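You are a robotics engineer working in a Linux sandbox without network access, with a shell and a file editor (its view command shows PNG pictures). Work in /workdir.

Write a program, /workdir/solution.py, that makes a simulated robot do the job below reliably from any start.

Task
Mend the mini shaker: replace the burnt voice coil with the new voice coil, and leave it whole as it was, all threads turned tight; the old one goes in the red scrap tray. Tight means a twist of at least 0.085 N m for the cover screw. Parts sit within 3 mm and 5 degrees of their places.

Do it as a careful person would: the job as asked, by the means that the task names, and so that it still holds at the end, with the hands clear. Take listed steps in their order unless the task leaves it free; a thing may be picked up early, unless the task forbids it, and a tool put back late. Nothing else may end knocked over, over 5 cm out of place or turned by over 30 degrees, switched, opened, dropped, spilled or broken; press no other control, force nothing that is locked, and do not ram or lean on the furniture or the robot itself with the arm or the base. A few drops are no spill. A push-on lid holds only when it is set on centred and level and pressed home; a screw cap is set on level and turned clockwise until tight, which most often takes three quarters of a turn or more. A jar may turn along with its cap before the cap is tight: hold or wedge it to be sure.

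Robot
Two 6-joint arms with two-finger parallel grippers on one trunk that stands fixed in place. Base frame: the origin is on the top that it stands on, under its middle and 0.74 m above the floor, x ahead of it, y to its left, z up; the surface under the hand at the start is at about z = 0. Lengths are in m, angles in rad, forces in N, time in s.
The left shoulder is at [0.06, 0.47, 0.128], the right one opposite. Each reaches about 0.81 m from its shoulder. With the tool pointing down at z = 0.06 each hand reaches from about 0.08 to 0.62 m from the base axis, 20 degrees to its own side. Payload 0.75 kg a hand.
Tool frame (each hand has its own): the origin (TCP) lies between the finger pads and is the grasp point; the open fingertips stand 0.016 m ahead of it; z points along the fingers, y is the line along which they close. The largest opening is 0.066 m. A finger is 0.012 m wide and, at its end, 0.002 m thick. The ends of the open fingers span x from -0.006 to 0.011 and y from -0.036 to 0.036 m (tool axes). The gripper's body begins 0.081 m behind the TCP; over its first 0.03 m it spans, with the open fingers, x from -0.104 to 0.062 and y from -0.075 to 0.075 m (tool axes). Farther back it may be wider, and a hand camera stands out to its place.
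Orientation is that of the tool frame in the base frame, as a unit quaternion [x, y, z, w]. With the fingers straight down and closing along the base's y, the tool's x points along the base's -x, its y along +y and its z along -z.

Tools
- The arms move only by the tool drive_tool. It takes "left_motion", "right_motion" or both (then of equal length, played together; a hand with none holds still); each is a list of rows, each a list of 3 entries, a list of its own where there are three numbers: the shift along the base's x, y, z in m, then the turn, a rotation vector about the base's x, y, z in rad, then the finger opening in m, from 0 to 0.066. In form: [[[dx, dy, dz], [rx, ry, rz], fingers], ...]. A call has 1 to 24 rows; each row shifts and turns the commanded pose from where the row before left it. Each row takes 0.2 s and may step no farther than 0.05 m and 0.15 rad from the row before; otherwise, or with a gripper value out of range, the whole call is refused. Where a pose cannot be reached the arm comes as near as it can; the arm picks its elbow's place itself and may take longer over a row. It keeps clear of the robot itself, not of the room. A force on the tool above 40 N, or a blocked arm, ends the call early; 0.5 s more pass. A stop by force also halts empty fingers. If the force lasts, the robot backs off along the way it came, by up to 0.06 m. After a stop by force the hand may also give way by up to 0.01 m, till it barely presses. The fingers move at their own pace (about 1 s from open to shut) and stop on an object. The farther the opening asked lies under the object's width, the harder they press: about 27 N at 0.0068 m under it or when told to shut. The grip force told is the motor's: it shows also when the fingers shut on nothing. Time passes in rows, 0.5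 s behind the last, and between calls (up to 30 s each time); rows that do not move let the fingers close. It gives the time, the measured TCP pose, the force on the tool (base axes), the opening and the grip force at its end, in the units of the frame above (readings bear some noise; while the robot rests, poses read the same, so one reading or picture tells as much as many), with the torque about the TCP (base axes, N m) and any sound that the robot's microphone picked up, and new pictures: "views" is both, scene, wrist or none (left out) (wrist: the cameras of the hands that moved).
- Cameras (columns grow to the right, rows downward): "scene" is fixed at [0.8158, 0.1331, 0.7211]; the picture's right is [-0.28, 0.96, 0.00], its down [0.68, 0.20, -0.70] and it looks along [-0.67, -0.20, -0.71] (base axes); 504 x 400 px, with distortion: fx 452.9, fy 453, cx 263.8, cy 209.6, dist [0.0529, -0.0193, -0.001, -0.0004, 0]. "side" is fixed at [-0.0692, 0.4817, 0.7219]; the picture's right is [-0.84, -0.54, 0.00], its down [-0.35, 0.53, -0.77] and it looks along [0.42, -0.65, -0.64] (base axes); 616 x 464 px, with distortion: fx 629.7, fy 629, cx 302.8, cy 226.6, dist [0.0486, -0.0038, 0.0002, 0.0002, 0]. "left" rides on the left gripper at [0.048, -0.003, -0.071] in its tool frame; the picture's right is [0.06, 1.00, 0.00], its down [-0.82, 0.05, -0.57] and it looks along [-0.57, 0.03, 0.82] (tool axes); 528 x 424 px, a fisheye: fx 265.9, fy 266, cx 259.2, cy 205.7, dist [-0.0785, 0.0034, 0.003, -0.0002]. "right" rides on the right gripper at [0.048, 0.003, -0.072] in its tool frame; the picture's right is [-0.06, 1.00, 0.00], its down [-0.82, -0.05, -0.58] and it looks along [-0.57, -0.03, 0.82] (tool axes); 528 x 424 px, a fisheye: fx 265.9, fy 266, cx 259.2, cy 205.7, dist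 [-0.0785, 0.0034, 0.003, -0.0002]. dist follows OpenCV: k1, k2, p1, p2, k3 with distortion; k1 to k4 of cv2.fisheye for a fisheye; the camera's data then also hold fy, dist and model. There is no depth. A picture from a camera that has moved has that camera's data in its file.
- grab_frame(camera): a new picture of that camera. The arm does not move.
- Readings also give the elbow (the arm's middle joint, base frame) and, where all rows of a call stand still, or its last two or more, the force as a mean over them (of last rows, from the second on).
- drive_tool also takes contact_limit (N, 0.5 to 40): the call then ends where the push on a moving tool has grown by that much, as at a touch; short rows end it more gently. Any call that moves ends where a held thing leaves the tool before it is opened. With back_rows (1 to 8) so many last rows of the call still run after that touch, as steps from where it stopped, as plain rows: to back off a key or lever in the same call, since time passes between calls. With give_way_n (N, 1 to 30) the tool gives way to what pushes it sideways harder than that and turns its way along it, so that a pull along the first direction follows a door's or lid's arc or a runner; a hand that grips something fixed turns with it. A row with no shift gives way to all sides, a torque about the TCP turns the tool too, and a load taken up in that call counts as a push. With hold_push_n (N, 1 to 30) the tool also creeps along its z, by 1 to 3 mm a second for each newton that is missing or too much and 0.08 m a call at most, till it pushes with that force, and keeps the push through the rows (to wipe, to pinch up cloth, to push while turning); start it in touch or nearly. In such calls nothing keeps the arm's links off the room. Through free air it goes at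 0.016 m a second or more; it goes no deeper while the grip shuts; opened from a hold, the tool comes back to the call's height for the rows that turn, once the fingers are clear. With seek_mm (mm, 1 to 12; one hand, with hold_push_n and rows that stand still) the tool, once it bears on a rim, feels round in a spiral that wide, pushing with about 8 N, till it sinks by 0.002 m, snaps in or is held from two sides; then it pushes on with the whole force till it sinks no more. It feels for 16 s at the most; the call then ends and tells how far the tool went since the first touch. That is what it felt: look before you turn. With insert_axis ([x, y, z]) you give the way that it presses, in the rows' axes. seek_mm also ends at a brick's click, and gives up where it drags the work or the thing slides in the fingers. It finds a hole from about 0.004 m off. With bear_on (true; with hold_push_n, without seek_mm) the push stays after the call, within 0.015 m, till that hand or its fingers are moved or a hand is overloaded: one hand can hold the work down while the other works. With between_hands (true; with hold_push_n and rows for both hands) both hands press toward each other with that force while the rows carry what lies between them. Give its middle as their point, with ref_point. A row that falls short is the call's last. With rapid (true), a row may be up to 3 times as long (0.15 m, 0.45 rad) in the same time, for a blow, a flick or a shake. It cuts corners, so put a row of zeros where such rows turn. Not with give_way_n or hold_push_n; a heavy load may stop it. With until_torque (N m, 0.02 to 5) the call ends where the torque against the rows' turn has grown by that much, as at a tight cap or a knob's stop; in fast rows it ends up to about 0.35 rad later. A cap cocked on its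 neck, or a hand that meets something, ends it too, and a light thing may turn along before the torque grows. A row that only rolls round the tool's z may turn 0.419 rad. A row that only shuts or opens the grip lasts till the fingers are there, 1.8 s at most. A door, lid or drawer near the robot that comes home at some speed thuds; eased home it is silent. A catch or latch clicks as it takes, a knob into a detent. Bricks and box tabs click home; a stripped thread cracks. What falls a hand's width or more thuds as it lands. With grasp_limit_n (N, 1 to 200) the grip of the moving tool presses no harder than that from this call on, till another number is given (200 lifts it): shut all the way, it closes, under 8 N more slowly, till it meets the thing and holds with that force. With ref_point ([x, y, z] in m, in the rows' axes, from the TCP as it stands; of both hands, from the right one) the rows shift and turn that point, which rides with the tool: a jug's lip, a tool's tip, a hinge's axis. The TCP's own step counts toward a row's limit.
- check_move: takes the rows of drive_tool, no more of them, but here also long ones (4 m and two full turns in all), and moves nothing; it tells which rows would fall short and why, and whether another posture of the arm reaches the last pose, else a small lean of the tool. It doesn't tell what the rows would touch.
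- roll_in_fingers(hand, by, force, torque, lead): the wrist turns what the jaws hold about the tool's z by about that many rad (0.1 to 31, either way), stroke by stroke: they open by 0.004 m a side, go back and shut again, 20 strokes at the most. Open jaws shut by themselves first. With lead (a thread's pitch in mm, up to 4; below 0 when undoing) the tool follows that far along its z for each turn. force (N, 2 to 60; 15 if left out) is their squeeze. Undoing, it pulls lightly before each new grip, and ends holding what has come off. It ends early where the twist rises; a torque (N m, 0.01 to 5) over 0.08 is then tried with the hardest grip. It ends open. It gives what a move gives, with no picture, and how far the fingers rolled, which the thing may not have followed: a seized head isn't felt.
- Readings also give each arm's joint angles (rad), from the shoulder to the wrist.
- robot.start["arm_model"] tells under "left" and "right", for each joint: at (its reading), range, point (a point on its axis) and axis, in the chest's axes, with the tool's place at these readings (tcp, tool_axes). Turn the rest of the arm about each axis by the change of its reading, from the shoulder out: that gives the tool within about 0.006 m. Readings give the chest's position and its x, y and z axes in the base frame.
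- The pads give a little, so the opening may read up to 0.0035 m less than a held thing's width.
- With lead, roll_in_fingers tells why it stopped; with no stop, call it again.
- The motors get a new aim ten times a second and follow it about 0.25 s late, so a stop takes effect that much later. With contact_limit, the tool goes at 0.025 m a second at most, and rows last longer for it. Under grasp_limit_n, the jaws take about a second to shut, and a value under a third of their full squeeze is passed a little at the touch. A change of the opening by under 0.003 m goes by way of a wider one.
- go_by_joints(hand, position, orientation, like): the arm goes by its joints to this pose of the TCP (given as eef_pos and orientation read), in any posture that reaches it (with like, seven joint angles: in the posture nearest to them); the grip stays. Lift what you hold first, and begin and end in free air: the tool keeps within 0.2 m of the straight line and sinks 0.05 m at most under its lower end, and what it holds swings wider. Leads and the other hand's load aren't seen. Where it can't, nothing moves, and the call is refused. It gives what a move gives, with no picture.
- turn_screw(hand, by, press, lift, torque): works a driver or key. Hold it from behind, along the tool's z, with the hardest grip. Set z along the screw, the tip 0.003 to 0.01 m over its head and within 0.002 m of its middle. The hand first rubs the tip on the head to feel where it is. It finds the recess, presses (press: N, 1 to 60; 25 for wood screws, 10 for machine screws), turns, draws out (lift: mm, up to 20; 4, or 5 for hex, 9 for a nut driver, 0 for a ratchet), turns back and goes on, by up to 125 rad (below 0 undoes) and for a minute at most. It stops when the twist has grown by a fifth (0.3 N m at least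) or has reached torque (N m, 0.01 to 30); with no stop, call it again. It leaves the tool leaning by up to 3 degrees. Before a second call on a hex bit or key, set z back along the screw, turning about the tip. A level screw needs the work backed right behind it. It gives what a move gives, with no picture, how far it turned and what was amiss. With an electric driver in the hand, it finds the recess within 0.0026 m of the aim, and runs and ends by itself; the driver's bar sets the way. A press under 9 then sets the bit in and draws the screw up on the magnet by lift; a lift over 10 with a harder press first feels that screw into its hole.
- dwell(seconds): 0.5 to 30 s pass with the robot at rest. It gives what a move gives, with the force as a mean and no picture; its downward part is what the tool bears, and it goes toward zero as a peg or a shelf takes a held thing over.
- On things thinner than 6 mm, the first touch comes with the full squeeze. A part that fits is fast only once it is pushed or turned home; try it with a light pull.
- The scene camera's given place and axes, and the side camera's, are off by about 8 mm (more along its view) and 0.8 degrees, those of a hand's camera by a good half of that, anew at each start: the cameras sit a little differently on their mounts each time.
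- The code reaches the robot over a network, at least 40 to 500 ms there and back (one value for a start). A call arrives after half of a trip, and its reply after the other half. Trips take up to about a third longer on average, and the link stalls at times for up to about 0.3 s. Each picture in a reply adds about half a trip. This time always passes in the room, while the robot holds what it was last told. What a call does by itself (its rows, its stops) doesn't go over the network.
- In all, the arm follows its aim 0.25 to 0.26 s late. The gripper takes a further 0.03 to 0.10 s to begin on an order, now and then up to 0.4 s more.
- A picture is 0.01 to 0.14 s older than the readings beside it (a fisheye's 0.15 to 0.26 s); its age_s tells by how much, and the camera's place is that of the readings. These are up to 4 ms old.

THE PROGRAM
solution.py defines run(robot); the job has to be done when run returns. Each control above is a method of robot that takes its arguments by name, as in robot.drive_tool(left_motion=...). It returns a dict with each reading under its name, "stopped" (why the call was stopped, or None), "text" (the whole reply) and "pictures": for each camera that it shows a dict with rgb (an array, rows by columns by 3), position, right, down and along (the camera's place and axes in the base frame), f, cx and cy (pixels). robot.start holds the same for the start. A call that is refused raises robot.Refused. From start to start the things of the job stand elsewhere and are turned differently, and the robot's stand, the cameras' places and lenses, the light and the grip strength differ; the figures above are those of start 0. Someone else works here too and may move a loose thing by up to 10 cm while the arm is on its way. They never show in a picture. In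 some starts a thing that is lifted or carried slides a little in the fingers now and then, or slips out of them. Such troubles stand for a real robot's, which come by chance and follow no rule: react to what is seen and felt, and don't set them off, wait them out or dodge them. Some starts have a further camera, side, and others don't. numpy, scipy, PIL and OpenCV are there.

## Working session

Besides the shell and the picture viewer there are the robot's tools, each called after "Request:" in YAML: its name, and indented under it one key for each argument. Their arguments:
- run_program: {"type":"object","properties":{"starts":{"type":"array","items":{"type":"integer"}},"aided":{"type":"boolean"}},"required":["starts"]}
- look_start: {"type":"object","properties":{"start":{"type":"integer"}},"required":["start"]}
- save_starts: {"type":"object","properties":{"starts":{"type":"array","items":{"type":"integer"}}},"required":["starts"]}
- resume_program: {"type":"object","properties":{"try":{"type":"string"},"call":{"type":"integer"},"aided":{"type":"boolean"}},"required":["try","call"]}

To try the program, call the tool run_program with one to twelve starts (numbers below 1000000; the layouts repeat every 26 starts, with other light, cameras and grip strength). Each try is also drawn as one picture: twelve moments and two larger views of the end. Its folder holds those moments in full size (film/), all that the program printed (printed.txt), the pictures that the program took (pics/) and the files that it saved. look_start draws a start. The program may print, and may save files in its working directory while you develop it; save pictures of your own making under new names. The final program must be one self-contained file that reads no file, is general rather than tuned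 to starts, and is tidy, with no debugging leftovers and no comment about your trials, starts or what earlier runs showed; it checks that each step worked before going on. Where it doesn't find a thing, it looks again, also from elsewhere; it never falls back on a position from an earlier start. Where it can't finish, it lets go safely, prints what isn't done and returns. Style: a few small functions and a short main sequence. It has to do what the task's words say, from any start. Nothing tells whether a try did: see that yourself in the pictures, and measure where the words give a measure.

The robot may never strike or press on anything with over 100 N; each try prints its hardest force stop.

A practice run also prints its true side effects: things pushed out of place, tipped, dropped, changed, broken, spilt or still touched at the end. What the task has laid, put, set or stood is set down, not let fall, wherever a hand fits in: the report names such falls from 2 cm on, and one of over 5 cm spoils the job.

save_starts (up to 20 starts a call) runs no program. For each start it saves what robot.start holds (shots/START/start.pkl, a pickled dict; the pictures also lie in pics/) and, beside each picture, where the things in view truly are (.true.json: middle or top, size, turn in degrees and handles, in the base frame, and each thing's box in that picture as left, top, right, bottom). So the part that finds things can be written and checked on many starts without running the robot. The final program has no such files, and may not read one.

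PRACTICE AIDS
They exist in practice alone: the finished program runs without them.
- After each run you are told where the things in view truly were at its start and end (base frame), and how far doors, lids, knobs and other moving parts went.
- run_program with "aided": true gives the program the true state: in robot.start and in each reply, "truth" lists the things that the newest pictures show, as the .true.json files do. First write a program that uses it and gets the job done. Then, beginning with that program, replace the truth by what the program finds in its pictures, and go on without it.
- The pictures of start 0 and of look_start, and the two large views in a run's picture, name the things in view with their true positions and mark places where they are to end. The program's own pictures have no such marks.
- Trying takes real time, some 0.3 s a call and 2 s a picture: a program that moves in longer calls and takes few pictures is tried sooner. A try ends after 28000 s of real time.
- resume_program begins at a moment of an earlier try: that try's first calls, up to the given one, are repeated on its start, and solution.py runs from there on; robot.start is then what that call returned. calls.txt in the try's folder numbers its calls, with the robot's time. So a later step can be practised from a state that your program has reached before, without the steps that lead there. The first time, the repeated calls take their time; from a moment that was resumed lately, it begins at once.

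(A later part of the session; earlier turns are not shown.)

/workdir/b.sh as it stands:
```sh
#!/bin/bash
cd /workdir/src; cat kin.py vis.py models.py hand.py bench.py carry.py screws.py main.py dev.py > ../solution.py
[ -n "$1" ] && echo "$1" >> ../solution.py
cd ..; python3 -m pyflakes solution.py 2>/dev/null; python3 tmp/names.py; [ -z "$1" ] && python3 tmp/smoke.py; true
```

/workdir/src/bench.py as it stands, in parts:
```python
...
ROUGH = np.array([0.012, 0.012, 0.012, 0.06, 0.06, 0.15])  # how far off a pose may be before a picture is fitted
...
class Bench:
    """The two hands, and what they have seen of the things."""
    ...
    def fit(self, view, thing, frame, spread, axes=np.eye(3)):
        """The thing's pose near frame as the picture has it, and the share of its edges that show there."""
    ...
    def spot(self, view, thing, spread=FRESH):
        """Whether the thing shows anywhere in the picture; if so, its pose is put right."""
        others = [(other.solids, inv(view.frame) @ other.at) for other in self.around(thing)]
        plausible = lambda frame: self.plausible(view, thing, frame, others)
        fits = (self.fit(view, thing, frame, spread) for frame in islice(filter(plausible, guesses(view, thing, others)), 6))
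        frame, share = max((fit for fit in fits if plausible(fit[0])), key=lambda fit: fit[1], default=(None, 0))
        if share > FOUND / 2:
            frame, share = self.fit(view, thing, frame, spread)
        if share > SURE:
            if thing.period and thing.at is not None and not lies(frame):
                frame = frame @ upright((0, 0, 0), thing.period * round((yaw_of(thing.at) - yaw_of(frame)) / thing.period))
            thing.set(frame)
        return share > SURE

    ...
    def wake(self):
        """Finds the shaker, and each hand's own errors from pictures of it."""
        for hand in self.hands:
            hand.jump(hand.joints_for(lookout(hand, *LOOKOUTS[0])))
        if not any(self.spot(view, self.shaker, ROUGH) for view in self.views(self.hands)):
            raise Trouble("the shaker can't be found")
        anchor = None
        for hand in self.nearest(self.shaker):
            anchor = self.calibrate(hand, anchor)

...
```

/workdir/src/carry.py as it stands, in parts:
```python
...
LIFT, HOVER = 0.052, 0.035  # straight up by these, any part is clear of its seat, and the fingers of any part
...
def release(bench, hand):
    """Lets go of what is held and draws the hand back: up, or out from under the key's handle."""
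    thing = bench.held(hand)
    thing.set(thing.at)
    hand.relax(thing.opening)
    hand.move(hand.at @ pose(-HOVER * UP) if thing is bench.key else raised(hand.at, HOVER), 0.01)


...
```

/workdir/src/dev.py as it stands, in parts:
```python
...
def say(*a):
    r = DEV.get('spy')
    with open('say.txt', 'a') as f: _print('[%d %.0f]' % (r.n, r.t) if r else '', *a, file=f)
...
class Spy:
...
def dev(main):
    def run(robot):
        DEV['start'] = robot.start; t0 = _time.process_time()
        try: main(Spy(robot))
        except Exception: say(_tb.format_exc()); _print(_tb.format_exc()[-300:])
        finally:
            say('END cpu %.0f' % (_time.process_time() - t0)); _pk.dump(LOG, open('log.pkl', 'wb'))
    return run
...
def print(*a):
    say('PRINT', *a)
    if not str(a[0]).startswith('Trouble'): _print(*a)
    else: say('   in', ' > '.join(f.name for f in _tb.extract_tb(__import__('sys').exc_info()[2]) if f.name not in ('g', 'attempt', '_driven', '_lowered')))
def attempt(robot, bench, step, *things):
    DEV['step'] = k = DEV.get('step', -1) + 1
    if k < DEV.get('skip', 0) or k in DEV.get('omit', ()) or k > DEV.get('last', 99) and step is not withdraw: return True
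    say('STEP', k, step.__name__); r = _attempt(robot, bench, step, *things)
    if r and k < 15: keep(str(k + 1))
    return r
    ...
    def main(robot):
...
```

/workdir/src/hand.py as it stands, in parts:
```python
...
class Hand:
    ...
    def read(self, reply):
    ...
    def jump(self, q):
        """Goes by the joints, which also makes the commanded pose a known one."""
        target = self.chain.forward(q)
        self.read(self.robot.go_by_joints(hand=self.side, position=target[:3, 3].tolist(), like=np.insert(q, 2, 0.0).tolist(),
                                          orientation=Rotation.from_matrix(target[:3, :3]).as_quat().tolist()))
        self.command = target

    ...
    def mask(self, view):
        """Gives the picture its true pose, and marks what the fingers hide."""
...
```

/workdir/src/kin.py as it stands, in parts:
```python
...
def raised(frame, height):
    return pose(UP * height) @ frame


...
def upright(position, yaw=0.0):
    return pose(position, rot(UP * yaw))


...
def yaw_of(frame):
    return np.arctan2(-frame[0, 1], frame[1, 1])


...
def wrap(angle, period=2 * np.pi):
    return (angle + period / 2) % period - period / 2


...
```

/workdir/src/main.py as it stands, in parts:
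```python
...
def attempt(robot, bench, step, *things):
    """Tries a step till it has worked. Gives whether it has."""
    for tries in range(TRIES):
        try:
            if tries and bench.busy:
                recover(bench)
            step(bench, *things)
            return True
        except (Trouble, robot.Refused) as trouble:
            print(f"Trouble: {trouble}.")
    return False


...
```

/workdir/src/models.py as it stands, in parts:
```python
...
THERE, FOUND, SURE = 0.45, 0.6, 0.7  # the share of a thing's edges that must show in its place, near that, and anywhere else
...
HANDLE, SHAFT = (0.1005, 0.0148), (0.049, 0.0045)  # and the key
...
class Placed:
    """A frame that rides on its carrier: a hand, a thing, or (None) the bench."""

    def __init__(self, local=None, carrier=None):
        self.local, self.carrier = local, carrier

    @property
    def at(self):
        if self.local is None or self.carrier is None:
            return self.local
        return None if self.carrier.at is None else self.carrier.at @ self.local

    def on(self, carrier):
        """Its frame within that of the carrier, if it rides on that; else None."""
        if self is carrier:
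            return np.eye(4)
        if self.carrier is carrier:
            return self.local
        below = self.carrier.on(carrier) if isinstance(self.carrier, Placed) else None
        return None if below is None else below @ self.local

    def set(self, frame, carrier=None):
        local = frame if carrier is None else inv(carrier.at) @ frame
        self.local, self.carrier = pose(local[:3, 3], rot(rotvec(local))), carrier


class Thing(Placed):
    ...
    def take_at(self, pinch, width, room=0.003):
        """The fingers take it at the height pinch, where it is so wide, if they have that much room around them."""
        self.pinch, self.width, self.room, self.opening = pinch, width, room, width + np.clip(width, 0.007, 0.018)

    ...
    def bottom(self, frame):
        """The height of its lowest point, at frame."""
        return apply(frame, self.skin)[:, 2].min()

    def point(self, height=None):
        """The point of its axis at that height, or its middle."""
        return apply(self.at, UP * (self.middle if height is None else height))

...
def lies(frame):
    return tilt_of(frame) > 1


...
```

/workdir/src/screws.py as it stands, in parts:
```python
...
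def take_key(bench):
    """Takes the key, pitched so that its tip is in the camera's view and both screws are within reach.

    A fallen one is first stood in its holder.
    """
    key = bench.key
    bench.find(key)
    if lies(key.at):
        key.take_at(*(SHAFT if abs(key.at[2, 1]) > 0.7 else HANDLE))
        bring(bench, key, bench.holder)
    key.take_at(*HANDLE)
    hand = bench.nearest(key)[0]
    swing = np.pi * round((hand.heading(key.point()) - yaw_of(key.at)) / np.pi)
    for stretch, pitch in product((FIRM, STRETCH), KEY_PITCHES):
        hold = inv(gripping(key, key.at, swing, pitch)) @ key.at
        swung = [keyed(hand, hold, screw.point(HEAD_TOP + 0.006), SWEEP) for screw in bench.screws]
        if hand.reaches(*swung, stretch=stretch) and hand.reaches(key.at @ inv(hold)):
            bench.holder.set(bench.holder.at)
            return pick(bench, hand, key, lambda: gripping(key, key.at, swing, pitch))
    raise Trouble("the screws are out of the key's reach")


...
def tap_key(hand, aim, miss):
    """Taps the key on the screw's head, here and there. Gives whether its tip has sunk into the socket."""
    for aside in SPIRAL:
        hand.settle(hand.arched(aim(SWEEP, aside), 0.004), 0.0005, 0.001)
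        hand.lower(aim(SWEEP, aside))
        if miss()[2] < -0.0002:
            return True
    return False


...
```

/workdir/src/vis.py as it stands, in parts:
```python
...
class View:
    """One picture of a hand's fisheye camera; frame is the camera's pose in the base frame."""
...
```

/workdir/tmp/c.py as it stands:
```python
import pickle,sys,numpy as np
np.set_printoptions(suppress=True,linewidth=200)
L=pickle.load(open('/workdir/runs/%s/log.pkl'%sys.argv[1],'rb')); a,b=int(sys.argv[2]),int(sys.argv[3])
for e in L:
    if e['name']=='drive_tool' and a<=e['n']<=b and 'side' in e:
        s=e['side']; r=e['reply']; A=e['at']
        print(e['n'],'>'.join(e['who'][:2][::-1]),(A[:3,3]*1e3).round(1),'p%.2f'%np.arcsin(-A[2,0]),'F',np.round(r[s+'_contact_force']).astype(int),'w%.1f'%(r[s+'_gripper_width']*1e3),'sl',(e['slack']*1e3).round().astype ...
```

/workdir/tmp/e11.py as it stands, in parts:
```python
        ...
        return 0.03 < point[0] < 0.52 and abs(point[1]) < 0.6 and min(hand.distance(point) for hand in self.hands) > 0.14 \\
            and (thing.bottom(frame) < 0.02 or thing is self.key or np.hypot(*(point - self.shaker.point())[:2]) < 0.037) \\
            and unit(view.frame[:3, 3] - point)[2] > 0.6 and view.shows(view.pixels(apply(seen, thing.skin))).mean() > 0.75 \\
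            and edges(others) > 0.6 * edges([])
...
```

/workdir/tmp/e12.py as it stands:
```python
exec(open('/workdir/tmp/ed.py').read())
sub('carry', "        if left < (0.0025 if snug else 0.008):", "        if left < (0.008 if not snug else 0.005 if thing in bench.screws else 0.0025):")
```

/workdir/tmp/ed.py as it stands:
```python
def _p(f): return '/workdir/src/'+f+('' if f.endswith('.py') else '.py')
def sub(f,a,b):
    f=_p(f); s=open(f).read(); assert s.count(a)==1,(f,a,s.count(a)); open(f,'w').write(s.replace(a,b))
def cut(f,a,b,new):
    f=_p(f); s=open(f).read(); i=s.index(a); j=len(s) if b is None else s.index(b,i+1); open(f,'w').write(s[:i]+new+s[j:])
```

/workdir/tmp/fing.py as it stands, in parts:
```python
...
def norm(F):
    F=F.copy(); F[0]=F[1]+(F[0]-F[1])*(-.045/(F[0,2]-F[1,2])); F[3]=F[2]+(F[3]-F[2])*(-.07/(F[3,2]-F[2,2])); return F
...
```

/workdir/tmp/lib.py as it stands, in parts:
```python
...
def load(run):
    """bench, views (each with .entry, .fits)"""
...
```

```bash
cd /workdir && for a in "124 50[5-9]\|5[12][0-9]\|53[0-9]" "113 5[6-9][0-9]"; do set -- $a; echo == $1; grep "^\[\($2\) " runs/053_start$1/say.txt | grep -v "fit " | cut -c1-150; done; python3 tmp/c.py 053_start124 520 528; for s in 111 113 114 116 119 121 122 123 124; do grep -A1 SWING runs/053_start$s/say.txt | grep -A1 "SWING \[[-0-9. ]* 1\. *\]" | grep tw | cut -c1-90 | sed "s/^/$s/"; done
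```

```text
== 124
[508 861] gauge cover screw -> 0.001530672123906198
[514 872] gauge cover screw -> 0.0007879845905605934
[521 884] gauge cover screw -> 0.00014865629302946391
[526 894] STOPPED stopped in row 1 (right hand): the held thing left the tool; the commanded pose is now the measured one
[526 894] PRINT Trouble: the right hand was stopped in row 1 (right hand): the held thing left the tool; the commanded pose is now the measured one.
[526 894]    in run_in > recover > relax > send > drive
[529 899] recover -> None
[536 910] gauge cover screw -> -0.00023151333435002182
== 113
[560 850] gauge cover screw -> 0.0020741125389990667
[571 866] gauge cover screw -> 0.0015699903289379171
[575 874] STOPPED stopped in row 9 (right hand): the held thing left the tool; the commanded pose is now the measured one
[575 874] PRINT Trouble: the right hand was stopped in row 9 (right hand): the held thing left the tool; the commanded pose is now the measured one.
[575 874]    in run_in > spin > stroke > roll > send > drive
[578 878] recover -> None
[585 885] gauge cover screw -> 0.0012255359230562654
[593 898] gauge cover screw -> 0.0006750690742228361
[599 908] gauge cover screw -> 0.0002808243098160741
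520 face>roll [304.8  -8.8  93.6] p0.03 F [4 8 0] w17.5 sl [-1  1 -3 10  2 -7]
522 face>roll [299.3 -12.6  93.7] p-0.00 F [ 1  3 -1] w17.5 sl [-1  2 -4  0  2 -6]
523 settle>trim [299.8 -12.9  93.8] p-0.01 F [4 7 0] w17.5 sl [ 0  0 -1 -2 -2  3]
524 stroke>open_to [299.3 -12.6  93.9] p-0.01 F [2 3 0] w7.6 sl [-2  1  0  2  0  0]
525 stroke>roll [300.  -12.4  96.3] p0.01 F [3 8 2] w0.0 sl [-6  2  6  3 -6  6]
526 recover>relax [301.3 -12.7  96.4] p0.01 F [-2 -2 -1] w0.0 sl [0 0 0 0 0 0]
527 recover>relax [301.3 -12.6  96.5] p0.01 F [ 0 -1  0] w0.0 sl [0 0 0 0 0 0]
528 recover>move [301.3 -13.8 147.6] p0.01 F [-1 -1 -5] w0.0 sl [  0 -13  -8   1   1  -6]
111    tw -11 -12 13 18 29 
111    tw -15 7 -3 5 -7 -7 3 16 4 22 13 25 
113    tw -3 -5 -10 0 12 21 19 
113    tw -3 -6 -10 -3 -9 -5 -9 4 -1 -6 11 10 13 15 13 29 
114    tw -2 2 -9 -6 6 11 27 20 
114    tw -9 -6 -5 -9 -10 -8 5 4 1 5 6 -3 -10 2 14 19 22 
116    tw -16 -4 -3 2 2 -4 -4 -8 -1 13 6 20 27 
116    tw -11 -14 2 -10 -6 7 8 -2 -2 -2 1 1 -5 13 15 17 19 
119    tw -1 2 17 22 14 
119    tw -7 5 9 15 25 
121    tw -1 -1 1 7 28 20 
121    tw -13 2 -7 4 -9 -10 -12 1 -3 9 4 6 13 12 24 
122    tw -11 0 -9 -14 -4 -13 -9 -10 -3 6 7 1 16 11 17 14 24 
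122    tw -15 19 18 27 
123    tw -12 -10 2 -16 1 -5 0 5 -1 -3 12 15 10 18 27 
123    tw -4 -12 -3 2 5 8 -2 8 5 7 3 19 12 21 
124    tw -4 -5 -3 -15 -8 -1 -7 0 -8 -3 19 33 
124    tw -6 1 -9 2 -8 -8 1 4 -5 8 3 13 16 18 
```

```bash
cd /workdir && python3 - <<'E'
exec(open('tmp/ed.py').read())
sub('bench','''            and (thing.bottom(frame) < 0.02 or thing is self.key or np.hypot(*(point - self.shaker.point())[:2]) < 0.037) \\
''','''            and (thing.bottom(frame) < 0.02 or thing in (self.key, self.shaker) or self.shaker.beneath(point)) \\
''')
sub('models','''    @property
    def stance(self):''','''    def beneath(self, point):
        return np.hypot(*(point - self.point())[:2]) < 0.037

    @property
    def stance(self):''')
sub('bench','''            frame, share = self.fit(view, thing, frame, spread)
        if share > SURE:''','''            fits = [self.fit(view, thing, frame @ upright((0, 0, 0), yaw), spread) for yaw in {0.0, thing.period / 2}]
            frame, share = max(fits, key=lambda fit: fit[1])
        if share > SURE:''')
sub('bench','''        for hand in self.hands:
            hand.jump(''','''        for hand in self.hands:
            hand.offsets, hand.fix = np.zeros(6), np.eye(4)
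            hand.jump(''')
sub('carry','if thing is bench.key else raised(hand.at, HOVER)','if thing.pinch == SHAFT[0] else raised(hand.at, HOVER)')
sub('screws','''        if miss()[2] < -0.0002:
            return True
    return False
''','''        if not -0.0002 < miss()[2] < 0.0025:
            break
    return miss()[2] < -0.0002
''')
sub('screws','''"""Taps the key on the screw's head, here and there. Gives whether its tip has sunk into the socket."""''',
 '''"""Taps the key on the screw's head, here and there, unless it has slid. Gives whether its tip has sunk into the socket."""''')
E
cat > tmp/w1.py <<'E'
exec(open('/workdir/tmp/lib.py').read())
import time
def first(run,k):
    L=pickle.load(open(run+'/log.pkl','rb')); b=Bench(_R); V=[]
    files=sorted((f for f in glob.glob(run+'/pics/*.json') if not os.path.basename(f).startswith('000') and 'true' not in f), key=lambda f:int(os.path.basename(f).split('_')[0]))
    looks=[e for e in L if e['name']=='look']; files=files[-len(looks):]
    for e,f in list(zip(looks,files))[:k]:
        d=json.load(open(f)); d['rgb']=np.array(Image.open(f[:-4]+'png').convert('RGB')); v=View(d); v.entry=e; v.n=e['n']
        h=b.right if e['side']=='right' else b.left; h.mount=e['mount']; h.width=e['width']; h.mask(v); v.frame=e['at']@e['mount']; V.append(v)
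    return b,V,looks[min(len(looks)-1,k-3)]['things'][0][0]
for run in sys.argv[1:]:
    b,V,ref=first(run,9); out=[]
    for v in V:
        b.shaker.local=None; ok=b.spot(v,b.shaker,ROUGH)
        out.append('%s:%s'%(v.entry['side'][0],'-' if not ok else '%d/%d'%(np.linalg.norm(b.shaker.at[:2,3]-ref[:2,3])*1e3,np.degrees(wrap(yaw_of(b.shaker.at)-yaw_of(ref),np.pi))) if ref is not None else 'found'))
    print(run[-12:],' '.join(out),flush=True)
E
cd runs; (python3 ../tmp/w1.py $PWD/053_start* > ../tmp/a.txt 2>&1 &); python3 ../tmp/w1.py $PWD/050_start* ; sleep 5; cat ../tmp/a.txt
```

```text
050_start100 r:- r:14/-2 l:9/0 l:0/0 l:1/0 l:0/0 l:- r:15/-2 r:1/0
050_start102 r:- r:- r:14/1 l:28/4 l:5/3 l:- l:0/0 l:0/0 r:9/1
/050_start77 r:22/0 r:26/0 r:1/0 r:1/0 r:1/0 r:0/0 l:18/-2 l:2/0 l:0/0
/050_start79 r:26/0 r:29/0 r:3/0 r:1/0 r:1/0 r:0/0 l:23/-1 l:2/0 l:0/0
/050_start80 r:- r:7/0 r:8/0 r:0/0 r:0/0 r:0/0 r:0/0 l:19/2 l:2/0
/050_start81 r:- r:20/-1 r:21/-2 r:1/-1 r:- r:- r:0/0 l:9/2 l:1/0
/050_start82 r:44/-2 r:29/-2 r:2/-1 r:1/0 r:0/0 r:0/0 l:28/0 l:1/0 l:1/0
/050_start83 r:- r:- r:21/-2 r:17/-2 r:0/-2 r:0/0 r:1/0 r:0/0 l:-
/050_start84 r:- r:24/-1 r:24/-1 r:1/-1 r:1/0 r:0/0 r:0/0 l:19/2 l:2/0
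/050_start86 r:- r:22/-3 r:20/-3 r:2/-3 r:1/0 r:- r:0/0 l:4/1 l:1/0
/050_start89 r:- r:- r:17/-1 l:19/-1 l:0/0 l:1/0 l:0/0 l:0/0 r:15/-2
/050_start99 r:- r:- r:- r:4/0 r:4/0 r:1/0 r:- r:1/0 r:0/0
053_start111 r:- r:- r:24/1 r:21/1 r:2/1 r:0/0 r:1/0 r:0/0 l:15/0
053_start113 r:- r:- r:40/0 r:39/0 r:0/0 r:- r:1/0 r:1/0 l:13/1
053_start114 r:- r:20/-1 r:20/-1 r:2/-1 r:- r:0/0 r:0/0 l:12/1 l:1/0
053_start116 r:58/-3 r:32/-3 r:4/-2 r:0/0 r:0/0 r:0/0 l:16/-2 l:2/0 l:1/0
053_start117 r:20/0 r:22/0 r:1/0 r:1/0 r:1/0 r:0/0 l:12/-3
053_start118 r:- r:- r:found
053_start119 r:- r:8/-1 r:6/-1 r:0/-1 r:0/0 r:0/0 r:0/0 l:17/0 l:1/0
053_start120 r:- r:- r:-
053_start121 r:- r:28/0 r:29/0 r:0/0 r:1/0 r:0/0 r:0/0 l:16/3 l:3/0
053_start122 r:- r:3/0 r:4/0 r:0/0 r:1/0 r:0/0 r:0/0 l:- l:10/-2
053_start123 r:- r:14/0 r:15/0 r:0/0 r:- r:0/0 r:0/0 l:11/1 l:2/0
053_start124 r:- r:37/2 r:30/3 r:3/1 r:1/0 r:1/0 r:- l:11/0 l:3/0
```

```bash
cd /workdir && python3 - <<'E'
exec(open('tmp/ed.py').read())
sub('screws','''    if lies(key.at):
        key.take_at(''','''    if lies(key.at):
        if bench.holder.carrier:
            bench.holder.local = bench.holder.carrier = None
        key.take_at(''')
sub('main','except (Trouble, robot.Refused) as trouble:','except Exception as trouble:')
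sub('main','def attempt(robot, bench, step, *things):','def attempt(bench, step, *things):')
s=open('src/main.py').read().replace('attempt(robot, bench,','attempt(bench,'); open('src/main.py','w').write(s)
s=open('src/dev.py').read().replace('attempt(robot, bench,','attempt(bench,')
s=s.replace("    else: say('   in',","    else: say('   in', __import__('sys').exc_info()[0].__name__.replace('Trouble', ''),")
open('src/dev.py','w').write(s)
E
./b.sh > tmp/a.txt; cut -c1-150 tmp/a.txt; cp src/*.py old5/
```

```text
unused: ['DOWEL_Y', 'by_start', 'drop_key', 'last', 'omit', 'resume', 'truth']
Not done: finding the shaker, looking over the bench, undoing the first screw, undoing the second screw, taking the cover off, taking the flexure ring
screw, undoing the second screw, taking the cover off, taking the flexure ring out, scrapping the burnt coil, fitting the new coil, fitting the flexur
[30 0] END cpu 5
```

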